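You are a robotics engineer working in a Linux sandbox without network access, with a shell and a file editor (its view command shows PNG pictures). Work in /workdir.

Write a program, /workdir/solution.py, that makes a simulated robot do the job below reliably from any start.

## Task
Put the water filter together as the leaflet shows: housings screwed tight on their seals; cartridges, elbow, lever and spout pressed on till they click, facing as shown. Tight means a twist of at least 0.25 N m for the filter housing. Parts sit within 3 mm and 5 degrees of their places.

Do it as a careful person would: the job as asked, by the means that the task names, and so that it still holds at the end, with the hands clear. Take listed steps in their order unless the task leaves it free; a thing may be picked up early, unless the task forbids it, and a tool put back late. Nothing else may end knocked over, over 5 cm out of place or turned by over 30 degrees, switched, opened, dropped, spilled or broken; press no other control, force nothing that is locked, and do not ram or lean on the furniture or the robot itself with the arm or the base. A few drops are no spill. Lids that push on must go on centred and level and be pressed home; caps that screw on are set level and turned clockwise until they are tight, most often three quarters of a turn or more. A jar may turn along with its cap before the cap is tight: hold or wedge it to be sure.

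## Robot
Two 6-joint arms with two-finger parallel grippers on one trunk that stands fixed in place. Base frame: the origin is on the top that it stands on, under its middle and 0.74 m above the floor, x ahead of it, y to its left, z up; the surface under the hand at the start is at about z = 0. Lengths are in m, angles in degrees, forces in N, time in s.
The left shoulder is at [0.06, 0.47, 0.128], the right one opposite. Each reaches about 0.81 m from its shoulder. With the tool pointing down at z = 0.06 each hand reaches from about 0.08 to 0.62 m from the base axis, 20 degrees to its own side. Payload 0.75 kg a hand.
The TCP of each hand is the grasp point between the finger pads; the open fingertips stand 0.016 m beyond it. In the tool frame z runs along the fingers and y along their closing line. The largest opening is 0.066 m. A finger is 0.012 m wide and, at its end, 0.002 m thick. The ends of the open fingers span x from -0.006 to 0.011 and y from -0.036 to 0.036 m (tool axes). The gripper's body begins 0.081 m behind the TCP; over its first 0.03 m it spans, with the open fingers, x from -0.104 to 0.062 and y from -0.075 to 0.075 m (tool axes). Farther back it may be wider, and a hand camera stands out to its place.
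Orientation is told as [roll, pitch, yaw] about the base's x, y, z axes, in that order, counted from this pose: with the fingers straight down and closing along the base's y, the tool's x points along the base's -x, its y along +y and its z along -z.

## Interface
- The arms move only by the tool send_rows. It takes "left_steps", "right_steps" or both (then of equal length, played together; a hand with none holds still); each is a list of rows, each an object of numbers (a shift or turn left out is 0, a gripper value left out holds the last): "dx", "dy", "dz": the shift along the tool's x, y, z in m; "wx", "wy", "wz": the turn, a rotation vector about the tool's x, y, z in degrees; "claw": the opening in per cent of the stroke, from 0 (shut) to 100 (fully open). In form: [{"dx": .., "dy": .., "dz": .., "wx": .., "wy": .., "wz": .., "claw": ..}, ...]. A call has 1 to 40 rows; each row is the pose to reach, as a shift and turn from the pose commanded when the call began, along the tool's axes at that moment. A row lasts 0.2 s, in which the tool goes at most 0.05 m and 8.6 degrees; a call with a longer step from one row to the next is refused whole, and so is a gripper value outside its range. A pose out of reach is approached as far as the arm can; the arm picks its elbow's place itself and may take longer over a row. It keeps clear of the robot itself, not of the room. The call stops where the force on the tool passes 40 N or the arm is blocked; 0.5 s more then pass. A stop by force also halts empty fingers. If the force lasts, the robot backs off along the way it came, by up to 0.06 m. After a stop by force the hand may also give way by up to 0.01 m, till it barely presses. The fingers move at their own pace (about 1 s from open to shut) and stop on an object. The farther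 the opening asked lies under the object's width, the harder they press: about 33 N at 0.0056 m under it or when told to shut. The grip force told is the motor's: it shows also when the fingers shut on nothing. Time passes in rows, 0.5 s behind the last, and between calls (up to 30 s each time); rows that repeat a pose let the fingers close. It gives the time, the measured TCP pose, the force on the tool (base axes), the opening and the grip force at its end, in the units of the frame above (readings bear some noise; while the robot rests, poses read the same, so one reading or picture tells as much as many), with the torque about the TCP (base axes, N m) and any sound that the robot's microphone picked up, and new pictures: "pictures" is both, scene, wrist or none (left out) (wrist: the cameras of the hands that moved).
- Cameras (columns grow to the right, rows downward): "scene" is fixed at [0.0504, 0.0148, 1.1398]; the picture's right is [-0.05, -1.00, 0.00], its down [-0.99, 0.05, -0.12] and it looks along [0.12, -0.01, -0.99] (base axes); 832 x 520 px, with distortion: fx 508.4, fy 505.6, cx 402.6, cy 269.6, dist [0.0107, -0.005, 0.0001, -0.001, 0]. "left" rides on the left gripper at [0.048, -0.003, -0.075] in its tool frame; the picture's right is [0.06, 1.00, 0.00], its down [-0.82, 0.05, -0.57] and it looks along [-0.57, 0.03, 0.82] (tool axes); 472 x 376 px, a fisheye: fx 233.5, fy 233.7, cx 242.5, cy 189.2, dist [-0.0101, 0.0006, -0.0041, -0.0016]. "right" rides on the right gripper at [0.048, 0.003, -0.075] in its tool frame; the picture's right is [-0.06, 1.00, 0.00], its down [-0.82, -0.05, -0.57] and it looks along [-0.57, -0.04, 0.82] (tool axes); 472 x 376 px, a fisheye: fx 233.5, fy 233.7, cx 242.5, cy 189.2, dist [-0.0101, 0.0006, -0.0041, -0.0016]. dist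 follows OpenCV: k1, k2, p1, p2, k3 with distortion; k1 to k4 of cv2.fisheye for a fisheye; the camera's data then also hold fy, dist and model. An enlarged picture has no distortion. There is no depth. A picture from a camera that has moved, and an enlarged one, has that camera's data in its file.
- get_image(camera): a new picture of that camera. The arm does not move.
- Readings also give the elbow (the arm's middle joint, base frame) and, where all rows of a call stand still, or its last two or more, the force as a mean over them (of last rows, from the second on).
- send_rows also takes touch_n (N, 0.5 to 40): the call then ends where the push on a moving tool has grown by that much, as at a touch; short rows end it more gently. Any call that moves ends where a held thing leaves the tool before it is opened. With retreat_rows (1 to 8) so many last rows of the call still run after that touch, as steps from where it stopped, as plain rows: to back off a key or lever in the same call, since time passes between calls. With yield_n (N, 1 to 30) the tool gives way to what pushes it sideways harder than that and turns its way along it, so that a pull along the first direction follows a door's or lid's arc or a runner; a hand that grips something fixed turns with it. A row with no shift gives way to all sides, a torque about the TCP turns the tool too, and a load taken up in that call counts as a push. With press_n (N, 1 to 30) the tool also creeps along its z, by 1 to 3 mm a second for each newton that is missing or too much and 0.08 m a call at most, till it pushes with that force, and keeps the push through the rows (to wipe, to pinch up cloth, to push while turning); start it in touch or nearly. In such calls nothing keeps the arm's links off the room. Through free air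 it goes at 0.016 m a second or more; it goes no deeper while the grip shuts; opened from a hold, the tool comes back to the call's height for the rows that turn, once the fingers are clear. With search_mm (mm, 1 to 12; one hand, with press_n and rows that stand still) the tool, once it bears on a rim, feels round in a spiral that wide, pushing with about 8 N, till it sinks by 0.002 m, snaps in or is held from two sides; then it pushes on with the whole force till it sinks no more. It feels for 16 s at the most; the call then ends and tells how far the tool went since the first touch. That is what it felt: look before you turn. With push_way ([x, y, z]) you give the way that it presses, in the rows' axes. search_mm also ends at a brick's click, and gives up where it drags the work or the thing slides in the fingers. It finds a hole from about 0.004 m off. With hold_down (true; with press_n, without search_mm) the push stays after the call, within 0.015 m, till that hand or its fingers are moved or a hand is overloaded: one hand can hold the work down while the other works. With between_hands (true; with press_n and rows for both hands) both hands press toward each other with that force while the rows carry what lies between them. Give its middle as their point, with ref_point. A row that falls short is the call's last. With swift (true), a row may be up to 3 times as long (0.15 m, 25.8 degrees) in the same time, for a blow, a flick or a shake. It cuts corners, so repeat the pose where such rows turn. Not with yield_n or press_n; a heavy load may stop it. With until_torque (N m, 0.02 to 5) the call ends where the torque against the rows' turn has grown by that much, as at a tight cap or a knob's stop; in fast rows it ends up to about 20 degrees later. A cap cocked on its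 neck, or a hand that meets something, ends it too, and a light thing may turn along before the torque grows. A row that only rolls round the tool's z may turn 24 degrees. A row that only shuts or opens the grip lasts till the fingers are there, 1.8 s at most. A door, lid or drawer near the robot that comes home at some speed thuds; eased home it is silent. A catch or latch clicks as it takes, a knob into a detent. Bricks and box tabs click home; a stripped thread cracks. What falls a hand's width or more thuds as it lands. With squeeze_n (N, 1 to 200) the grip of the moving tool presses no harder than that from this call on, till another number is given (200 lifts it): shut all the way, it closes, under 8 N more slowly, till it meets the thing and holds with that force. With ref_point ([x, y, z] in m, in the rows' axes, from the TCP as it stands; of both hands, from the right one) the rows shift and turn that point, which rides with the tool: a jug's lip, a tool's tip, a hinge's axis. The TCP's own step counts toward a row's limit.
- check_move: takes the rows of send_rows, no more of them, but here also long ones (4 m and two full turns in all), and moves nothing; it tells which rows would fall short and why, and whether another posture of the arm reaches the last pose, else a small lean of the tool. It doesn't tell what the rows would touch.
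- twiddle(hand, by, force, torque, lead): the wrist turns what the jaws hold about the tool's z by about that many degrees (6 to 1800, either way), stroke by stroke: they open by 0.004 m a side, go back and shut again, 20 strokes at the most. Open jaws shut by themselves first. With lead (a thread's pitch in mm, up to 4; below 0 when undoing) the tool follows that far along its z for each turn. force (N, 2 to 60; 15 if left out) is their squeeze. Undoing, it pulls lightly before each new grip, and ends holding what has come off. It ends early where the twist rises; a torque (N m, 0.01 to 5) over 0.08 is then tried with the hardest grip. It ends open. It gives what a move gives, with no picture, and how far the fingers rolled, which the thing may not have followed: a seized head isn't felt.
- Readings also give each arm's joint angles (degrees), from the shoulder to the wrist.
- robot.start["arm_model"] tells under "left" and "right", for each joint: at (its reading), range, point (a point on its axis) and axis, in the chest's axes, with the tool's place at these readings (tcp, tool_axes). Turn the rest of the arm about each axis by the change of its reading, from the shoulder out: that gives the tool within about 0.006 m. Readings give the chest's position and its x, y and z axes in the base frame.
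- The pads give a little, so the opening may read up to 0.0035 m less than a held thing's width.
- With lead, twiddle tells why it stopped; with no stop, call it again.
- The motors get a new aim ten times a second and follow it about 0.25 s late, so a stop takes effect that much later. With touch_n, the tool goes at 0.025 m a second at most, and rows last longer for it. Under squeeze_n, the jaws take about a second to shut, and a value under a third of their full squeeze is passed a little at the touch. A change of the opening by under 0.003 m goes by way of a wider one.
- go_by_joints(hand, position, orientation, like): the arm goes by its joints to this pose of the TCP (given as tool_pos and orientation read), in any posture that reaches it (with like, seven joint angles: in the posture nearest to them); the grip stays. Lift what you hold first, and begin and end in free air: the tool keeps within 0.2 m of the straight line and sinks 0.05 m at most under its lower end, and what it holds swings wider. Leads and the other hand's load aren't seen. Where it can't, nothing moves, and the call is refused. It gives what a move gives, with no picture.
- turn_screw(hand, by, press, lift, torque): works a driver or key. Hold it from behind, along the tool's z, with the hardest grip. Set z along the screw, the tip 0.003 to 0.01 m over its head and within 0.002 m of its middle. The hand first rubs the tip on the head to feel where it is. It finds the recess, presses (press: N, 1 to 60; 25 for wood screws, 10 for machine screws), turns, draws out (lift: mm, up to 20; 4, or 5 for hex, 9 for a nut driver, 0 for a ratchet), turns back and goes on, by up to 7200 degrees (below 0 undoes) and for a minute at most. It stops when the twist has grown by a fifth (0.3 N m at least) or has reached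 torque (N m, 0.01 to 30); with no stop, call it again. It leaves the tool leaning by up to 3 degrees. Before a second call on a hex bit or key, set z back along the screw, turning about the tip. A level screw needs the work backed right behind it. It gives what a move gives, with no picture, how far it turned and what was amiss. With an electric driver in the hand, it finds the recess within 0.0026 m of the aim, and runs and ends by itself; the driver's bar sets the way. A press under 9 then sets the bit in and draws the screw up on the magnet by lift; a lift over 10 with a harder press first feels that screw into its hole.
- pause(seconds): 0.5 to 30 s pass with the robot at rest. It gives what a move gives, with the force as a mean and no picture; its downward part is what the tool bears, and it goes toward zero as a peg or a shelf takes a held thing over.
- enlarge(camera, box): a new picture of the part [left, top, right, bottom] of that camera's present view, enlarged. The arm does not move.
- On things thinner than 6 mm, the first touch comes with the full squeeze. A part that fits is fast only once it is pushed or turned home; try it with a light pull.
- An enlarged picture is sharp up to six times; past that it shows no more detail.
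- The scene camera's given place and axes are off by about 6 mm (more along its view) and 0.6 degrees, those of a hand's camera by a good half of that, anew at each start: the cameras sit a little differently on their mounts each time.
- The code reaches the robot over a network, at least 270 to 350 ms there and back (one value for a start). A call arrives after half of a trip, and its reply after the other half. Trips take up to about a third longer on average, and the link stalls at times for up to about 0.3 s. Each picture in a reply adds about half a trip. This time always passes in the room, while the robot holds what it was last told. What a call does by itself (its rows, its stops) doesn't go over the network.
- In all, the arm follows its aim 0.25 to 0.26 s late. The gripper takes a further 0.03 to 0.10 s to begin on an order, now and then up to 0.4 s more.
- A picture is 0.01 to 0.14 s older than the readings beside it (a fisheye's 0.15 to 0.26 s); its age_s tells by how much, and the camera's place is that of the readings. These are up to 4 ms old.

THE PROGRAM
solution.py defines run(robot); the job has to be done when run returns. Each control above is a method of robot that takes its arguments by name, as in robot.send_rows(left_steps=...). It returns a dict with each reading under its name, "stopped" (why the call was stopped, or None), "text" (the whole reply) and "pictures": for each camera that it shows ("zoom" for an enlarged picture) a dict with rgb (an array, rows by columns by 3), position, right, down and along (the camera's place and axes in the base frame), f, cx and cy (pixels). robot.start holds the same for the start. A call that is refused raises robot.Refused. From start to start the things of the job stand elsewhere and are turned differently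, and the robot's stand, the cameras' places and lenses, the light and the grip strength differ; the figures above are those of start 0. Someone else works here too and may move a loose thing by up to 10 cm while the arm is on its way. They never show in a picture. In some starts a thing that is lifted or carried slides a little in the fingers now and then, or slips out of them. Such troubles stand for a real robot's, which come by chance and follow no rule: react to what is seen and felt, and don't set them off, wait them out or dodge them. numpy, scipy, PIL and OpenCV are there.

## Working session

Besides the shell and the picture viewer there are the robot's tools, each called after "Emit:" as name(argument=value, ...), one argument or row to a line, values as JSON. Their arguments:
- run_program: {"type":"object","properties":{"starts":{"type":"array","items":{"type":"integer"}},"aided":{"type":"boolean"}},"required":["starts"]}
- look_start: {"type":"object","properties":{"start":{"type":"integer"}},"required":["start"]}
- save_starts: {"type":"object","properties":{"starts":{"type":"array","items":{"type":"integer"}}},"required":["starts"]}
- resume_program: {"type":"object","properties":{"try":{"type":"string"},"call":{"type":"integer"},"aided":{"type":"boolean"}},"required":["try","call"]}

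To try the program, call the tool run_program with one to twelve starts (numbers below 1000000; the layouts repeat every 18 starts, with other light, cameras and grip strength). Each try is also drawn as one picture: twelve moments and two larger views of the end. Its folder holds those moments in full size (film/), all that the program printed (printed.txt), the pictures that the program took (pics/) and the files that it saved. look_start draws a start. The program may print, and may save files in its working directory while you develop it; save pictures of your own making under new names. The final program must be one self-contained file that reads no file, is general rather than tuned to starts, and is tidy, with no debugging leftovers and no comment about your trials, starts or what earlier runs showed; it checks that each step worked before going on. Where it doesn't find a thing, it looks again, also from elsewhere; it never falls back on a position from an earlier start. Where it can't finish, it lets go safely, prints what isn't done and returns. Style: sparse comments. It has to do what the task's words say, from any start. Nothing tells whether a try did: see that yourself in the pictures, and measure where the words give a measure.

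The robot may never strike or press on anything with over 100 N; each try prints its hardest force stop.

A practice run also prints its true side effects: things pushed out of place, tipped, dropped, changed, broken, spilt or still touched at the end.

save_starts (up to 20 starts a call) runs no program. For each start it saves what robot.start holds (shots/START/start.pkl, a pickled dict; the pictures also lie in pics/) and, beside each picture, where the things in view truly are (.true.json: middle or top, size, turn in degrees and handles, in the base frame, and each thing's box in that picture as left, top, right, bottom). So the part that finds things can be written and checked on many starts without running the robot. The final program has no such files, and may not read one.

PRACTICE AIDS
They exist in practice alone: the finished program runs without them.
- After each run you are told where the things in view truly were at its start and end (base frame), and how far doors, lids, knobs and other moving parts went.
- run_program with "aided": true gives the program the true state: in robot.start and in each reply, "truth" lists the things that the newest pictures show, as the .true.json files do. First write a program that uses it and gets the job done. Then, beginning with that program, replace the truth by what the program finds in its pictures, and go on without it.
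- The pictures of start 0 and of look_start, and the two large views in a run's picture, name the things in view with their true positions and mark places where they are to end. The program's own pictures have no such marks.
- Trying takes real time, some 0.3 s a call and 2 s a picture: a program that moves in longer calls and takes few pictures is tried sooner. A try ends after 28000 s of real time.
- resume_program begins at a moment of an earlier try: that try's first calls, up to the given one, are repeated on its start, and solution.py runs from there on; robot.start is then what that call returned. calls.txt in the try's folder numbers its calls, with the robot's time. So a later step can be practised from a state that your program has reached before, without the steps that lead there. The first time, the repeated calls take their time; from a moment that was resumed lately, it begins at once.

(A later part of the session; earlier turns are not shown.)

```bash
cd /workdir && cat src/parts.py src/fit.py
```

```text
def base_model():
    necks = [solid for x in (-50, 50) for solid in (turned([(24.7, 32), (24.7, 46), (23, 48)], 'white top', (x, 30, 0)),
                                                    turned([(4.7, 48), (4.7, 58), (3.7, 60)], 'blue', (x, 30, 0)))]
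    top = [(sx * (104 + r * np.cos(a)), sy * (69 + r * np.sin(a)), z) for sx in (-1, 1) for sy in (-1, 1)
           for a in np.radians([0, 30, 60, 90]) for r, z in ((0.1, 32), (2, 31.65), (3.9, 30.6), (5.2, 29))]
    return Model(Solid(top, 'white top'), block([-110, -75, 10.5], [110, 75, 31.9], 'white', 6), *necks,
                 turned([(9.6, 32), (9.6, 48)], 'blue', (-72, -47, 0)),
                 turned([(11, 32), (11, 48)], None, (0, -47, 0)),
                 turned([(10, 32), (10, 38)], None, (72, -47, 0)),
                 turned([(3.3, 38), (3.3, 48), (2.1, 50)], 'brass', (72, -47, 0)))


def cartridge_model(colour):
    return Model(turned([(19, 0), (19, 13.5)], colour), turned([(18.6, 13.5), (18.6, 94)], colour),
                 turned([(19, 94), (19, 98.7), (17.7, 100)], colour))


def spout_model():
    ring = rz(np.arange(0, 360, 30)) @ [5.05, 0, 0]
    bend = [(ring + [0, 30, 0]) @ rx(a).T + [0, -30, 130] for a in range(0, 181, 18)]
    return Model(turned([(5, 0), (6, 1.5), (6, 14)], 'chrome'), turned([(10.5, 14), (10.5, 42), (6.5, 50)], 'chrome'),
                 *swept([ring + [0, 0, 50], *bend, bend[-1] - [0, 0, 19]], 'chrome'))


def tray_model(*fittings):
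    rim = [np.array([[r, 0, z] for r in (12, 16) for z in (0, 10)]) @ rz(a + b).T + rz(a) @ [119, 119, 0]
           for a in range(0, 360, 90) for b in (0, 45, 90)]
    return Model(block([-128, -128, 0], [128, 128, 4], 'grey'), *swept(rim + rim[:1], 'grey'), *fittings)


@lru_cache(8)
def hand_model(width):
    solids = [block([-27, -77, -112], [27, 77, -81]), block([-28, -25, -230], [28, 25, -112]),
              block([-104, -25, -160], [-25, 25, -108])]
    for s in (-1, 1):
        tip = [(x, y, 16) for x in (-2, 8.4) for y in (0, 0.5)]
        middle = [(x, y, -30) for x in (-15.7, 18.2) for y in (3.2, 18.8)]
        root = [(x, y, z) for x, z in ((-24, -50), (-24, -81), (33, -45), (33, -81)) for y in (3.2, 28)]
        solids += [Solid((np.array(corners) + [0, 500 * width, 0]) * [1, s, 1], colour)
                   for corners, colour in ((tip + middle, 'black'), (middle + root, None))]
    return Model(*solids)


MODELS = {
    'base': base_model(),
    'seal': Model(*swept([np.array([[r, 0, z] for r in (25.55, 29.6) for z in (0, 3.5)]) @ rz(a).T
                          for a in range(0, 361, 15)], 'red')),
    'elbow': Model(turned([(3.1, 0), (4, 1.3), (4, 14)], 'white'), turned([(8, 14), (8, 38), (5, 42)], 'white'),
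                   turned([(7.5, 0), (7.5, 22)], 'white', (0, 0, 32), ry(-90)),
                   turned([(6, 22), (6, 26)], 'blue', (0, 0, 32), ry(-90))),
    'lever': Model(turned([(11, 0), (11, 21), (9.5, 23)], 'blue'), block([-3.7, -40, 8.6], [3.7, -5, 22], 'blue', 1.2)),
    'sediment': cartridge_model('white'),
    'carbon': cartridge_model('black'),
    'housing': Model(turned([(29, 0), (29, 16)], 'blue'), turned([(28, 16), (28, 122)]),
                     turned([(28.9, 122), (28.9, 125.5), (25.5, 129)], 'blue'),
                     turned([(19.7, 129), (19.7, 142), (17.7, 144)], 'blue')),
    'spout': spout_model(),
    'seal tray': tray_model(*[block([x - 4, -110, 4], [x + 4, -40, 13]) for x in (-66, -44, 44, 66)],
                            turned([(10, 4), (10, 20)], None, (0, 96, 0))),
    'spout tray': tray_model(turned([(12, 4), (12, 20)], None, (0, 92, 0))),
    'leaflet': Model(Solid([(x, y, z + d) for x in (-210, 210) for y, z in ((-96.5, 0), (90, 263)) for d in (0, 2)],
                           'white')),
}
FOREARM = Model(block([-28, -28, -40], [28, 28, 330]))
UPPER_ARM = Model(Solid([(x + a, y, z) for a, z in ((0, -40), (40, 330)) for x in (-35, 45) for y in (-50, 50)]))
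ROBOT_STAND = Model(turned([(55, 0), (55, 25)]), turned([(25, 0), (25, 1100)]),
                    *[solid for y in (-470, 470) for solid in (turned([(125, 0), (125, 22)], None, (60, y, 0)),
                                                               turned([(70, 0), (70, 160)], None, (60, y, 0)))])


# ---- Fitting models to pictures

def tones(rgb):
    """Log brightness and two log colour ratios of balanced colours."""
    l = np.log(rgb + 10.0)
    return (l[..., 0] + l[..., 1] + l[..., 2]) / 3, l[..., 0] - l[..., 1], l[..., 2] - l[..., 1]


def looks(colour, rgb):
    """How well balanced colours fit a material, 0 to 1."""
    y, a, b = tones(rgb)
    if colour == 'blue':
        return ramp(b - a, 0.4, 0.8)
    if colour == 'red':
        return ramp(a + 0.5 * b, 0.35, 0.7) * ramp(a, 0.3, 0.6)
    if colour == 'wood':
        return ramp(a - b, 0.28, 0.42) * ramp(a + 0.5 * b, 0.4, 0.25) * ramp(b, -0.08, -0.18)
    if colour == 'brass':
        return ramp(b, -0.3, -0.6)
    plain = ramp(np.abs(a - b), 0.42, 0.24)
    if colour == 'white':
        return plain * ramp(y, 4.1, 4.7)
    if colour == 'black':
        return plain * ramp(y, 4.45, 4.1)
    if colour == 'grey':
        return plain * ramp(y, 3.7, 4.2)
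    return np.ones_like(y)


def balance(rgb, before=None):
    """Gains that bring the table's wood to a standard colour."""
    pixels = rgb[::3, ::3].reshape(-1, 3).astype(float)
    y, a, b = tones(pixels)
    wood = pixels[(a - b > 0.5) & (a + 0.5 * b < 0.3) & (b < -0.2) & (b > -0.7) & (y > 3.9)]
    if len(wood) < 0.04 * len(pixels):
        return np.array([0.95, 1.03, 1.13]) if before is None else before
    return np.array([128, 97, 70]) / np.median(wood, 0)


def contour(view, model, T, others=(), spacing=3.0):
    """The visible outline of a model: points, their pixels and normals, and the colours on both sides."""
    eye = view.T[:3, 3]
    e, found = apply(inv(T), eye), []
    for n, s in enumerate(model.solids):
        if s.colour:
            p, along, out = s.outline(e, max(0.0008, spacing * max(np.linalg.norm(s.middle - e), s.radius) / view.f))
            found.append(np.c_[apply(T, p), along @ T[:3, :3].T, out @ T[:3, :3].T, np.full(len(p), n)])
    found = np.vstack(found)
    found = found[view.shows(view.project(found[:, :3])) & ((found[:, :3] - eye) @ view.T[:3, 2] > 0.01)]
    p, along, out, own, n = found[:, :3], found[:, 3:6], found[:, 6:9], found[:, 9], len(found)
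    far, uv = np.linalg.norm(p - eye, axis=1), view.project(p)
    side = out * np.maximum(0.0003, 1.2 * far / view.f)[:, None]
    depth, colour, first = cast([(model, T), *others], eye, unit(np.vstack([p - side, p + side]) - eye))
    keep = (first[:n] == own) & (colour[:n] != colour[n:]) & (depth[n:] > far - 0.002)
    normal = unit(view.project(p + along * 1e-4) - uv)[:, ::-1] * [-1, 1]
    normal *= np.sign(np.sum(normal * (view.project(p + out * 1e-4) - uv), 1))[:, None]
    colour = np.char.replace(colour, ' top', '') if n else colour
    return p[keep], uv[keep], normal[keep], colour[:n][keep], colour[n:][keep]


def edges(view, uv, normal, inner, outer, reach):
    """The four likeliest places of each outline point along its normal, with their merits."""
    s = np.arange(-reach - 3, reach + 4)
    at = (uv[:, None] + normal[:, None] * s[:, None]).astype(np.float32)
    side = (normal[:, None, ::-1] * [0.8, -0.8]).astype(np.float32)
    line = sum(cv2.remap(view.image, at + d, None, cv2.INTER_LINEAR, borderMode=cv2.BORDER_REPLICATE) for d in (side, -side)) / 2
    within, beyond = (line[:, :-4] + line[:, 1:-3]) / 2, (line[:, 3:-1] + line[:, 4:]) / 2
    dy, da, db = (q - p for p, q in zip(tones(within), tones(beyond)))
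    merit = np.sqrt(dy ** 2 + 2 * da ** 2 + 2 * db ** 2)
    merit = merit ** 2 / (merit ** 2 + 0.2 ** 2)
    for c in set(inner):
        i = inner == c
        like, alone = looks(c, line[i]), (outer[i] != c)[:, None]
        merit[i] *= 0.03 + np.maximum(like[:, :-4], like[:, 1:-3])
        if c in ('blue', 'red', 'black'):
            merit[i] *= 1 - 0.9 * like[:, 4:] * alone
        elif c == 'white':
            merit[i] *= 1 - 0.8 * like[:, 4:] * ramp(dy[i], -0.2, 0)
    i = (outer == 'white') & (inner != 'white')
    merit[i] *= 0.1 + looks('white', line[i, 4:])
    slope = np.linalg.norm(line[:, 3:-1] - line[:, 1:-3], axis=2)
    a, b, c = slope[:, :-2], slope[:, 1:-1], slope[:, 2:]
    merit = merit[:, 1:-1] * ((b >= a) & (b > c)) * view.shows(at[:, 3:-3])
    place = s[3:-3] + 0.5 * (a - c) / np.minimum(a - 2 * b + c, -1e-6)
    best = np.argsort(-merit, 1)[:, :4]
    return np.take_along_axis(place * (merit > 0), best, 1), np.take_along_axis(merit, best, 1)


def settle(J, crease, place, merit, prior, pull, reach):
    """Robust solution of the linearised edge fit, narrowing from reach to a pixel."""
    x, blur = np.zeros(6), np.hypot(0.45, np.where(crease, 0.0012, 0.00025) * np.linalg.norm(J[:, :3], axis=1))
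    for width in np.geomspace(reach / 2, max(0.6, reach / 8), 9):
        miss = place - (J @ x)[:, None]
        w = merit * np.exp(-0.5 * (miss / np.maximum(width, 1.3 * blur)[:, None]) ** 2)
        w *= (min(1.0, 40 / len(J)) / np.maximum(blur, width / 3) ** 2 / (w.sum(1) + 0.12))[:, None]
        H = (J * w.sum(1)[:, None]).T @ J
        x = np.linalg.solve(H + prior, J.T @ (w * place).sum(1) + pull)
    miss = (place - (J @ x)[:, None]) / (2.2 * blur[:, None])
    return x, H, np.minimum(1, 1.5 * merit * np.exp(-0.5 * miss ** 2)).max(1)[~crease]


class Fit:
    """A model's pose refined on the edges in some views; doubt is the covariance of the expected pose."""

    def __init__(self, views, model, T, doubt, others=(), reaches=(12, 6, 3), expected=None, pivot=None):
        expected, pivot = T if expected is None else expected, model.middle if pivot is None else pivot
        prior, info = np.linalg.inv(doubt), 0
        self.score, self.count = 0.0, 0
        for reach in reaches:
            about, rows = apply(T, pivot), []
            for view in views:
                p, uv, normal, inner, outer = contour(view, model, T, [*others, *view.blockers])
                if len(p) > 3:
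                    G = np.stack([np.sum((view.project(p + d) - uv) * normal, 1) for d in np.eye(3) * 1e-5], 1) * 1e5
                    rows.append((np.c_[G, np.cross(p - about, G)], inner == outer, *edges(view, uv, normal, inner, outer, reach)))
            if not rows:
                self.score, self.count = 0.0, 0
                break
            x, info, support = settle(*map(np.concatenate, zip(*rows)), prior, prior @ gap(expected, T, about), reach)
            T = nudged(T, x, about)
            self.score, self.count = support.mean(), len(support)
        self.T, self.about, self.doubt = T, apply(T, pivot), np.linalg.inv(prior + info)
```

```bash
cd /workdir && cat src/calib.py src/arm.py src/grasp.py src/world.py
```

```text
# ---- Calibration

class Reading:
    """What the motors of one arm tell."""

    def __init__(self, side, reply):
        self.side, self.width = side, reply[side + '_gripper_width']
        R = Rotation.from_euler('xyz', reply[side + '_orientation'], degrees=True).as_matrix()
        self.T = pose(R @ DOWN, reply[side + '_tool_pos'])
        q = np.radians(np.delete(reply[side + '_joint angles'], 2)) * ([-1, 1, 1, -1, 1, -1] if side == 'left' else 1)
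        J, miss = jacobian(side, q, self.T[:3, 3]), gap(self.T, tool_at(side, q), self.T[:3, 3])
        weight = np.linalg.inv(spread(0.00005, 0.03))
        self.q = q + np.linalg.solve(J.T @ weight @ J + np.eye(6) / 0.002 ** 2, J.T @ weight @ miss)


class Calibration:
    """A Kalman filter over the joints' zeros, the cameras' mounts and the place of the filter's base."""

    JOINTS = {'left': slice(0, 6), 'right': slice(6, 12)}
    MOUNTS = {'left': slice(12, 18), 'right': slice(18, 24), None: slice(24, 30)}
    BASE = slice(30, 33)

    def __init__(self):
        joints, mount = np.radians([1, 0.8, 0.8, 3, 2, 3]), np.r_[[0.003] * 3, np.radians([0.35] * 3)]
        scene = np.r_[0.006, 0.006, 0.01, np.radians([0.6] * 3)]
        self.x, self.P = np.zeros(33), np.diag(np.r_[joints, joints, mount, mount, scene, 1, 1, 1] ** 2)

    def zeros(self, side):
        return self.x[self.JOINTS[side]]

    def tool(self, reading, x=None):
        return tool_at(reading.side, reading.q + (self.x if x is None else x)[self.JOINTS[reading.side]])

    def camera(self, view, x=None):
        x = self.x if x is None else x
        mounted = view.told if view.side is None else inv(view.reading.T) @ view.told
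        mounted = nudged(mounted, x[self.MOUNTS[view.side]], mounted[:3, 3])
        return mounted if view.side is None else self.tool(view.reading, x) @ mounted

    def base(self, x=None):
        px, py, yaw = (self.x if x is None else x)[self.BASE]
        return pose(spin(2, yaw), (px, py, 0))

    def put_base(self, T):
        self.x[self.BASE] = T[0, 3], T[1, 3], np.radians(heading(T[:, 0]))
        self.P[self.BASE], self.P[:, self.BASE] = 0, 0
        self.loosen_base(0.03, 6)

    def loosen_base(self, shift, turn):
        self.P[self.BASE, self.BASE] += np.diag([shift, shift, np.radians(turn)]) ** 2

    def expect(self, view, where, model, x):
        """How a thing at where(x) should appear in a view: its pose, and that pose's change with x."""
        seen = [view.T @ inv(self.camera(view, y)) @ where(y) for y in x + np.vstack([0 * x, 1e-5 * np.eye(len(x))])]
        about = apply(seen[0], model.middle)
        return seen[0], np.stack([gap(T, seen[0], about) for T in seen[1:]], 1) * 1e5

    def learn(self, views, where, model, scatter, others=(), start=None, reaches=(12, 6, 3), least=0.55):
        """Fits a thing that should be at where(x) in views from one place, and learns from a good fit."""
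        expected, J = self.expect(views[0], where, model, self.x)
        S = J @ self.P @ J.T + scatter
        fit = Fit(views, model, expected if start is None else start, S, others, reaches, expected)
        miss = gap(fit.T, expected, apply(expected, model.middle))
        fit.good = fit.score > least and fit.count > 40 and miss @ np.linalg.solve(S, miss) < 40
        if fit.good:
            x = self.x + self.P @ J.T @ np.linalg.solve(S, miss)
            if np.abs(x - self.x).max() > 0.005:
                expected, J = self.expect(views[0], where, model, x)
                S = J @ self.P @ J.T + scatter
                miss = gap(fit.T, expected, apply(expected, model.middle)) + J @ (x - self.x)
            K = self.P @ J.T @ np.linalg.inv(S)
            self.x, self.P = self.x + K @ miss, self.P - K @ (S - fit.doubt) @ K.T
            for view in views:
                view.T = self.camera(view)
        return fit


# ---- Moving an arm

class Trouble(Exception):
    """A step did not go as it should."""


def hand_balls(width):
    """Spheres (x, y, z, radius) that hold the gripper, in the tool's frame."""
    balls = [(x, y, -97, 24) for x in (-11, 11) for y in (-63, -32, 0, 32, 63)] + [(54, 0, -82, 24)]
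    balls += [(0, 0, z, 38) for z in (-130, -165, -200)] + [(x, 0, -134, 38) for x in (-50, -82)]
    for s in (-1, 1):
        balls += [(x, s * (500 * width + 16), z, 15) for x in (-11, 4, 20) for z in (-46, -66)]
        for z in (14.5, 11, 6, 0, -8, -18, -29):
            t = (16 - z) / 46
            r = max(1.5, 0.6 + 8.4 * t)
            balls += [(x, s * (500 * width + 0.7 + 10.5 * t), z, r)
                      for x in np.linspace(-2 - 13.7 * t + 0.7 * r, 8.4 + 9.8 * t - 0.7 * r, 3)]
    return np.array(balls) / 1000


def skin_balls(model, T):
    """Small spheres all over a model."""
    p = np.vstack([s.a + t * (s.b - s.a) for s in model.solids for t in np.linspace(0, 1, 12)])
    p = p[np.unique(np.floor(p / (0.25 * model.radius)), axis=0, return_index=True)[1]]
    return np.c_[apply(T, p), np.full(len(p), 0.002)]


ARM_BALLS = {1: np.array([(0.2 * z, 0, z, 0.05) for z in (0.18, 0.24, 0.3)]),
             2: np.array([(0, 0, z, 0.038) for z in np.arange(0.05, 0.27, 0.045)])}


def clearance(side, q, balls, scene, cap=0.03):
    """The least distance, up to cap, from the arm at each posture to the scene."""
    frames, parts = chain(side, q.reshape(-1, 6)), {**ARM_BALLS, 5: balls}
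    centres = np.concatenate([b[:, :3] @ np.swapaxes(frames[k][:, :3, :3], 1, 2) + frames[k][:, None, :3, 3]
                              for k, b in parts.items()], 1)
    radii = np.tile(np.concatenate([b[:, 3] for b in parts.values()]), len(centres))
    free = distances(centres.reshape(-1, 3), scene, radii + cap) - radii
    return free.reshape(centres.shape[:2]).min(1).reshape(q.shape[:-1])


def between(a, b):
    return np.linspace(a, b, int(np.abs((b - a) * [1, 1, 1, 0.4, 0.5, 0.3]).sum() / 0.035) + 2)


def route(side, start, goal, balls, scene):
    """Joint angles along a short way with room to spare, found on a lazily checked roadmap."""
    rng, ends = np.random.default_rng(0), tool_at(side, np.array([start, goal]))
    least = np.minimum(clearance(side, np.array([start, goal]), balls, scene) - 0.003, 0.006)
    for count in (30, 160):
        mixed = start + rng.uniform(0, 1, (count, 1)) * (goal - start)
        T = pose(p=rng.uniform([-0.15, -0.12, 0], [0.08, 0.12, 0.22], (count, 3))) @ tool_at(side, mixed)
        lifts = [posture_near(side, pose(p=h * (Z + inward * unit(SHOULDER[side] - E[:3, 3]))) @ E, q)
                 for q, E in zip((start, goal), ends) for h in (0.04, 0.09, 0.16) for inward in (0, 0.7)]
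        tucked = mixed[::3] * [1, 0, 0, 1, 1, 1] + rng.uniform([0, -0.7, 1, 0, 0, 0], [0, 0, 1.6, 0, 0, 0], mixed[::3].shape)
        nodes = np.vstack([lifts, posture_near(side, T, mixed), tucked])
        nodes = nodes[np.isfinite(strain(nodes))]
        nodes = np.vstack([start, goal, nodes[clearance(side, nodes, balls, scene) > 0.015]])
        cost = np.linalg.norm((nodes[:, None] - nodes) * [1, 1, 1, 0.5, 0.6, 0.4], axis=2) + 0.08
        checked = np.zeros(cost.shape, bool)
        for _ in range(4 * count):
            total, before = dijkstra(cost, indices=1, return_predecessors=True)
            if total[0] > 100:
                break
            order = [0]
            while order[-1] != 1:
                order.append(before[order[-1]])
            legs = list(zip(order, order[1:]))
            if all(checked[leg] for leg in legs):
                return np.vstack([between(nodes[i], nodes[j]) for i, j in legs])
            for i, j in legs:
                if not checked[i, j]:
                    way = between(nodes[i], nodes[j])
                    free = clearance(side, way, balls, scene)
                    need = min(least[0] if 0 in (i, j) else 1, least[1] if 1 in (i, j) else 1, 0.006)
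                    beyond = np.isinf(strain(way))
                    blocked = free.min() < need or beyond.any() and not beyond[[0, -1]].any()
                    cost[i, j] = cost[j, i] = cost[i, j] + 0.5 * np.sum(ramp(free, 0.03, 0) ** 2) + 1000 * blocked
                    checked[i, j] = checked[j, i] = True
    raise Trouble('the %s arm has no free way' % side)


class Arm:
    """Moves one arm in true coordinates, allowing for its joints' zeros, sag and friction."""

    def __init__(self, world, side):
        self.world, self.side = world, side
        self.held, self.grip = None, None
        self.rubbing = np.zeros(6)

    @property
    def reading(self):
        return self.world.readings[self.side]

    @property
    def q(self):
        return self.reading.q + self.world.calibration.zeros(self.side)

    @property
    def T(self):
        return tool_at(self.side, self.q)

    def balls(self):
        hand = hand_balls(self.reading.width)
        return np.vstack([hand, skin_balls(self.held.model, self.grip)]) if self.held else hand

    def body(self):
        frames = chain(self.side, self.q)
        return [(hand_model(round(self.reading.width, 4)), frames[5]), (FOREARM, frames[2]), (UPPER_ARM, frames[1])]

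    def sag_and_friction(self, q):
        reach = np.linalg.norm((chain(self.side, q)[4][..., :3, 3] - SHOULDER[self.side])[..., :2], axis=-1)[..., None]
        return (np.radians([0.04, 0.05, -0.3, 0, 0, 0] + reach * [0, -2.9, 0, 0, 0, 0]),
                np.radians([0.18, 0.5, 0.38, 0.18, 0.19, 0.2] + reach * [0, 1, 0, 0, 0, 0]))

    def send(self, rows, **options):
        reply = self.world.call('send_rows', **{self.side + '_steps': rows}, **options)
        if reply['stopped'] or 'press_n' in options:
            sag, friction = self.sag_and_friction(self.q)
            self.rubbing = np.clip(-sag / friction, -1, 1)
        return reply

    def follow(self, path, speed=1.0, **options):
        path, rubbing = np.vstack([self.q, path]), [self.rubbing]
        for step in np.diff(path, axis=0):
            rubbing.append(np.where(np.abs(step) > 2e-4, np.sign(step), rubbing[-1]))
        sag, friction = self.sag_and_friction(path)
        aims = path - self.world.calibration.zeros(self.side) + sag + friction * rubbing
        aims = np.vstack([between(a, b) for a, b in zip(aims, aims[1:])])
        T = tool_at(self.side, aims)
        D = inv(T[:-1]) @ T[1:]
        effort = np.max([np.linalg.norm(D[:, :3, 3], axis=1) / 0.035, np.linalg.norm(rotvec(D[:, :3, :3]), axis=1) / 0.125,
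                         np.abs(np.diff(aims, axis=0)).max(1) / 0.16], 0) / speed
        done, self.rubbing = np.r_[0, np.cumsum(effort + 1e-9)], rubbing[-1]
        parts = np.linspace(0, done[-1], int(done[-1] / 37) + 2)
        for begin, end in zip(parts, parts[1:]):
            count = int(end - begin + min(3, 2 + end - begin))
            pace = np.minimum(3, np.minimum(np.arange(count) + 1, count - np.arange(count)))
            at = begin + (end - begin) * np.r_[0, np.cumsum(pace)] / pace.sum()
            T = tool_at(self.side, np.stack([np.interp(at, done, joint) for joint in aims.T], 1))
            rows = [dict(zip(('dx', 'dy', 'dz', 'wx', 'wy', 'wz'), np.r_[D[:3, 3], np.degrees(rotvec(D[:3, :3]))].tolist()))
                    for D in inv(T[0]) @ T[1:]]
            reply = self.send(rows, **options)
            if reply['stopped']:
                break
        return reply

    def run_free(self, path, speed=1.0):
        if np.isnan(path).any():
            raise Trouble('out of the %s arm\'s reach' % self.side)
        stopped = self.follow(path, speed)['stopped']
        if stopped:
            raise Trouble('the %s arm was stopped: %s' % (self.side, stopped))

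    def slide(self, T, speed=0.5):
        self.run_free(straight(self.side, self.q, T), speed)

    def travel(self, q):
        self.run_free(route(self.side, self.q, q, self.balls(), self.world.obstacles(self)), 0.7 if self.held else 1.0)

    def trim(self, T, about=None, within=0.0006, tries=4):
        """Corrects the last millimetres, with the joints that follow best; tells what is left."""
        about = T[:3, 3] if about is None else about
        weight = np.array([1, 1, 0.6, 0.06, 0.06, 0.06])
        for left in range(tries, -1, -1):
            miss = weight * gap(self.T, T, about)
            if np.linalg.norm(miss) < within or not left:
                return np.linalg.norm(miss)
            J = weight[:, None] * jacobian(self.side, self.q, about)
            step = -np.linalg.solve(J.T @ J + 1e-5 * np.eye(6), J.T @ miss)
            stiff = np.where(step * self.rubbing < 0, [0.02, 0.1, 0.05, 0.01, 0.01, 0.005], 0.005)
            self.run_free([self.q - np.linalg.solve(J.T @ J + np.diag(stiff ** 2), J.T @ miss)], 0.5)

    def claw(self, width, **options):
        return self.send([{'claw': float(np.clip(100 * width / STROKE, 0, 100))}], **options)


# ---- Grasps

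class Grasps:
    """Tool poses in a part's frame. Those in one row differ only by a turn that the part's shape hides."""

    def __init__(self, kind, opening, sets):
        self.kind, self.opening, rows = kind, opening / 1000, []
        for point, depth, width, azimuths, leans, cost in sets:
            for lean in leans:
                G = pose(rz(np.array(azimuths)) @ ry(-lean) @ DOWN, np.array(point) / 1000) @ pose(p=(-0.0025, 0, -depth / 1000))
                rows += [(g, np.array(point) / 1000, width / 1000, cost + (lean / 60) ** 2 + 0.3 * (lean < 0))
                         for g in ([G] if kind in ROUND else G[:, None])]
        self.G, self.point, self.width, self.cost = (np.array(column) for column in zip(*rows))


ROUND = ('seal', 'sediment', 'carbon', 'housing')
AROUND, LEANS = range(0, 360, 15), (-75, -60, -45, -30, -15, 0, 12, 24, 36, 48, 60, 75, 88)
CARTRIDGE = [((0, 0, 82), 4, 38, AROUND, LEANS, 0), ((0, 0, 60), 0, 38, AROUND, (-45, 36, 48, 60, 75, 88), 0.2)]
GRASPS = {grasps.kind: grasps for grasps in (
    Grasps('seal', 66, [((0, 0, 1.75), 11.5, 59, AROUND, (-20, 0, 12, 24, 36), 0)]),
    Grasps('elbow', 56, [((-9, 0, 32), 12, 34, (90, 270), (-60, -45, -30, 0, 20, 30, 38, 45, 52, 60, 70), 0)]),
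    Grasps('lever', 44, [((0, 0, 14), 8, 22, [a for a in AROUND if abs(a % 180 - 90) < 50], LEANS[2:-2], 0)]),
    Grasps('sediment', 60, CARTRIDGE),
    Grasps('carbon', 60, CARTRIDGE),
    Grasps('housing', 66, [((0, 0, 138), 10, 39.4, AROUND, LEANS[2:-2], 0),
                           ((0, 0, 102), 0, 56, AROUND, (-45, 24, 36, 48, 60, 75, 88), 0.5)]),
    Grasps('spout', 40, [((0, 0, 112), 6, 10, AROUND, LEANS, 0.2), ((0, 0, 75), 6, 10, AROUND, LEANS[8:], 0)]),
)}
STAND_OFF = 0.075


def reach_costs(side, T, grasps, rise):
    """For a part at T: each grasp's strain, and its postures (at the part, risen, half risen, backed off)."""
    at = T @ grasps.G
    way = np.stack([at, raised(at, rise), raised(at, rise / 2), backed(at, STAND_OFF), backed(at, STAND_OFF / 2)], -3)
    q = postures(side, way)
    swing = np.abs(q - q[..., :1, :]).max((-1, -2))
    cost = strain(q).max(-1) + 2 * ramp(np.abs(q[..., 4]).min(-1), 0.5, 0) ** 2 + ramp(swing, 0.5, 1.2) ** 2
    cost = np.where((swing < 1.2) & (at[..., 2, 2] < 0.05), cost, np.inf)
    return cost.min(0), np.where((cost[1] < cost[0])[..., None, None], q[1], q[0])


def grasp_costs(side, T, grasps, rise, scene):
    """The same with the room around the hand, for the grasps that close level."""
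    cost, q = reach_costs(side, T, grasps, rise)
    cost[np.abs((T @ grasps.G)[..., 2, 1]) > 0.3] = np.inf
    balls, part = hand_balls(grasps.opening), [(MODELS[grasps.kind], T)]
    tips = balls[:, 3] < 0.004
    for stops, spheres, things, wanted in (([0], balls[~tips], scene, 0.015), ([0], balls[tips], scene, 0.002),
                                           ([1, 2, 3, 4], balls, scene, 0.015), ([0, 4], balls, part, 0.002)):
        open_ = np.isfinite(cost)
        if open_.any():
            free = clearance(side, q[open_][:, stops], spheres, things, wanted).min(1)
            cost[open_] += np.where(free > 0, 1.5 * ramp(free, wanted, 0) ** 2, np.inf)
    return cost, q


# ---- The world as the robot knows it

class Thing:
    def __init__(self, kind, T):
        self.kind, self.model, self.T, self.seat = kind, MODELS[kind], T, None

    @property
    def middle(self):
        return apply(self.T, self.model.middle)


class World:
    def __init__(self, robot):
        self.robot, self.calibration = robot, Calibration()
        self.readings = {side: Reading(side, robot.start) for side in SHOULDER}
        self.arms = {side: Arm(self, side) for side in SHOULDER}
        self.things, self.gains, self.rng = [], {}, np.random.default_rng(0)
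        self.enclose(0.7, 0.58)

    def enclose(self, back, left):
        self.room = Model(block([-600, -1200, -300], [1200, 1200, 0]), block([1000 * back, -1200, 0], [1300, 1200, 1200]),
                          block([-600, 1000 * left, 0], [1200, 1300, 1200]))

    def call(self, name, **arguments):
        reply = getattr(self.robot, name)(**arguments)
        for side in SHOULDER:
            if side + '_tool_pos' in reply:
                self.readings[side] = Reading(side, reply)
        return reply

    def other(self, arm):
        return next(other for other in self.arms.values() if other is not arm)

    def scenery(self, *without):
        base = self.calibration.base()
        for thing in self.things:
            if thing.kind == 'base' or thing.seat is not None:
                thing.T = base if thing.seat is None else base @ thing.seat
        for arm in self.arms.values():
            if arm.held:
                arm.held.T = arm.T @ arm.grip
        return [(thing.model, thing.T) for thing in self.things if thing not in without]

    def fixed(self, *without):
        return [(self.room, pose()), (ROBOT_STAND, pose()), *self.scenery(*without)]

    def obstacles(self, arm, *without):
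        return self.fixed(arm.held, *without) + self.other(arm).body()

    def view(self, picture, side):
        view = View(picture, self.gains[side], side, self.readings.get(side))
        view.T = self.calibration.camera(view)
        for arm in self.arms.values():
            view.blockers += arm.body()[:1] if arm.side == side else arm.body()
        return view

    def look(self, side):
        picture, = self.call('get_image', camera=side or 'scene')['pictures'].values()
        self.gains[side] = balance(picture['rgb'], self.gains.get(side))
        return self.view(picture, side)

    def zoom(self, view, points, margin=12):
        uv, size = view.project(points), np.array(view.rgb.shape[1::-1])
        lo, hi = np.clip(uv.min(0) - margin, 0, size - 40), np.clip(uv.max(0) + margin, 40, size)
        short = np.maximum(0, size / 6 - (hi - lo)) / 2
        box = np.r_[np.maximum(lo - short, 0), np.minimum(hi + short, size)].astype(int).tolist()
        return self.view(self.call('enlarge', camera=view.side or 'scene', box=box)['pictures']['zoom'], view.side)

    def viewpoints(self, arm, target, distance, lean, count=400):
        """Postures with room around them that have a point ahead of the fingers, and their strains."""
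        R = rz(self.rng.uniform(0, 360, count)) @ ry(self.rng.uniform(*lean, count)) @ DOWN @ rz(self.rng.uniform(0, 360, count))
        q = postures(arm.side, backed(pose(R, target), self.rng.uniform(*distance, count)))[0]
        q = q[(strain(q) < 1) & (q[:, 4] > 0.3)]
        q = q[clearance(arm.side, q, hand_balls(STROKE), self.obstacles(arm), 0.04) > 0.035] if len(q) else q
        return q, strain(q)

    def sight_base(self, views, **options):
        base = next(thing for thing in self.things if thing.kind == 'base')
        scatter = spread(0.0005, 0.2)
        return self.calibration.learn(views, self.calibration.base, base.model, scatter, self.scenery(base), **options)

    def sight_fingers(self, view):
        blockers, view.blockers = view.blockers, []
        fit = self.calibration.learn([view], lambda x: self.calibration.tool(view.reading, x), blockers[0][0] if view.side == 'left' else blockers[-1][0],
                                     spread(0.0007, 0.2), reaches=(16, 8, 4))
        view.blockers = blockers
        return fit
```

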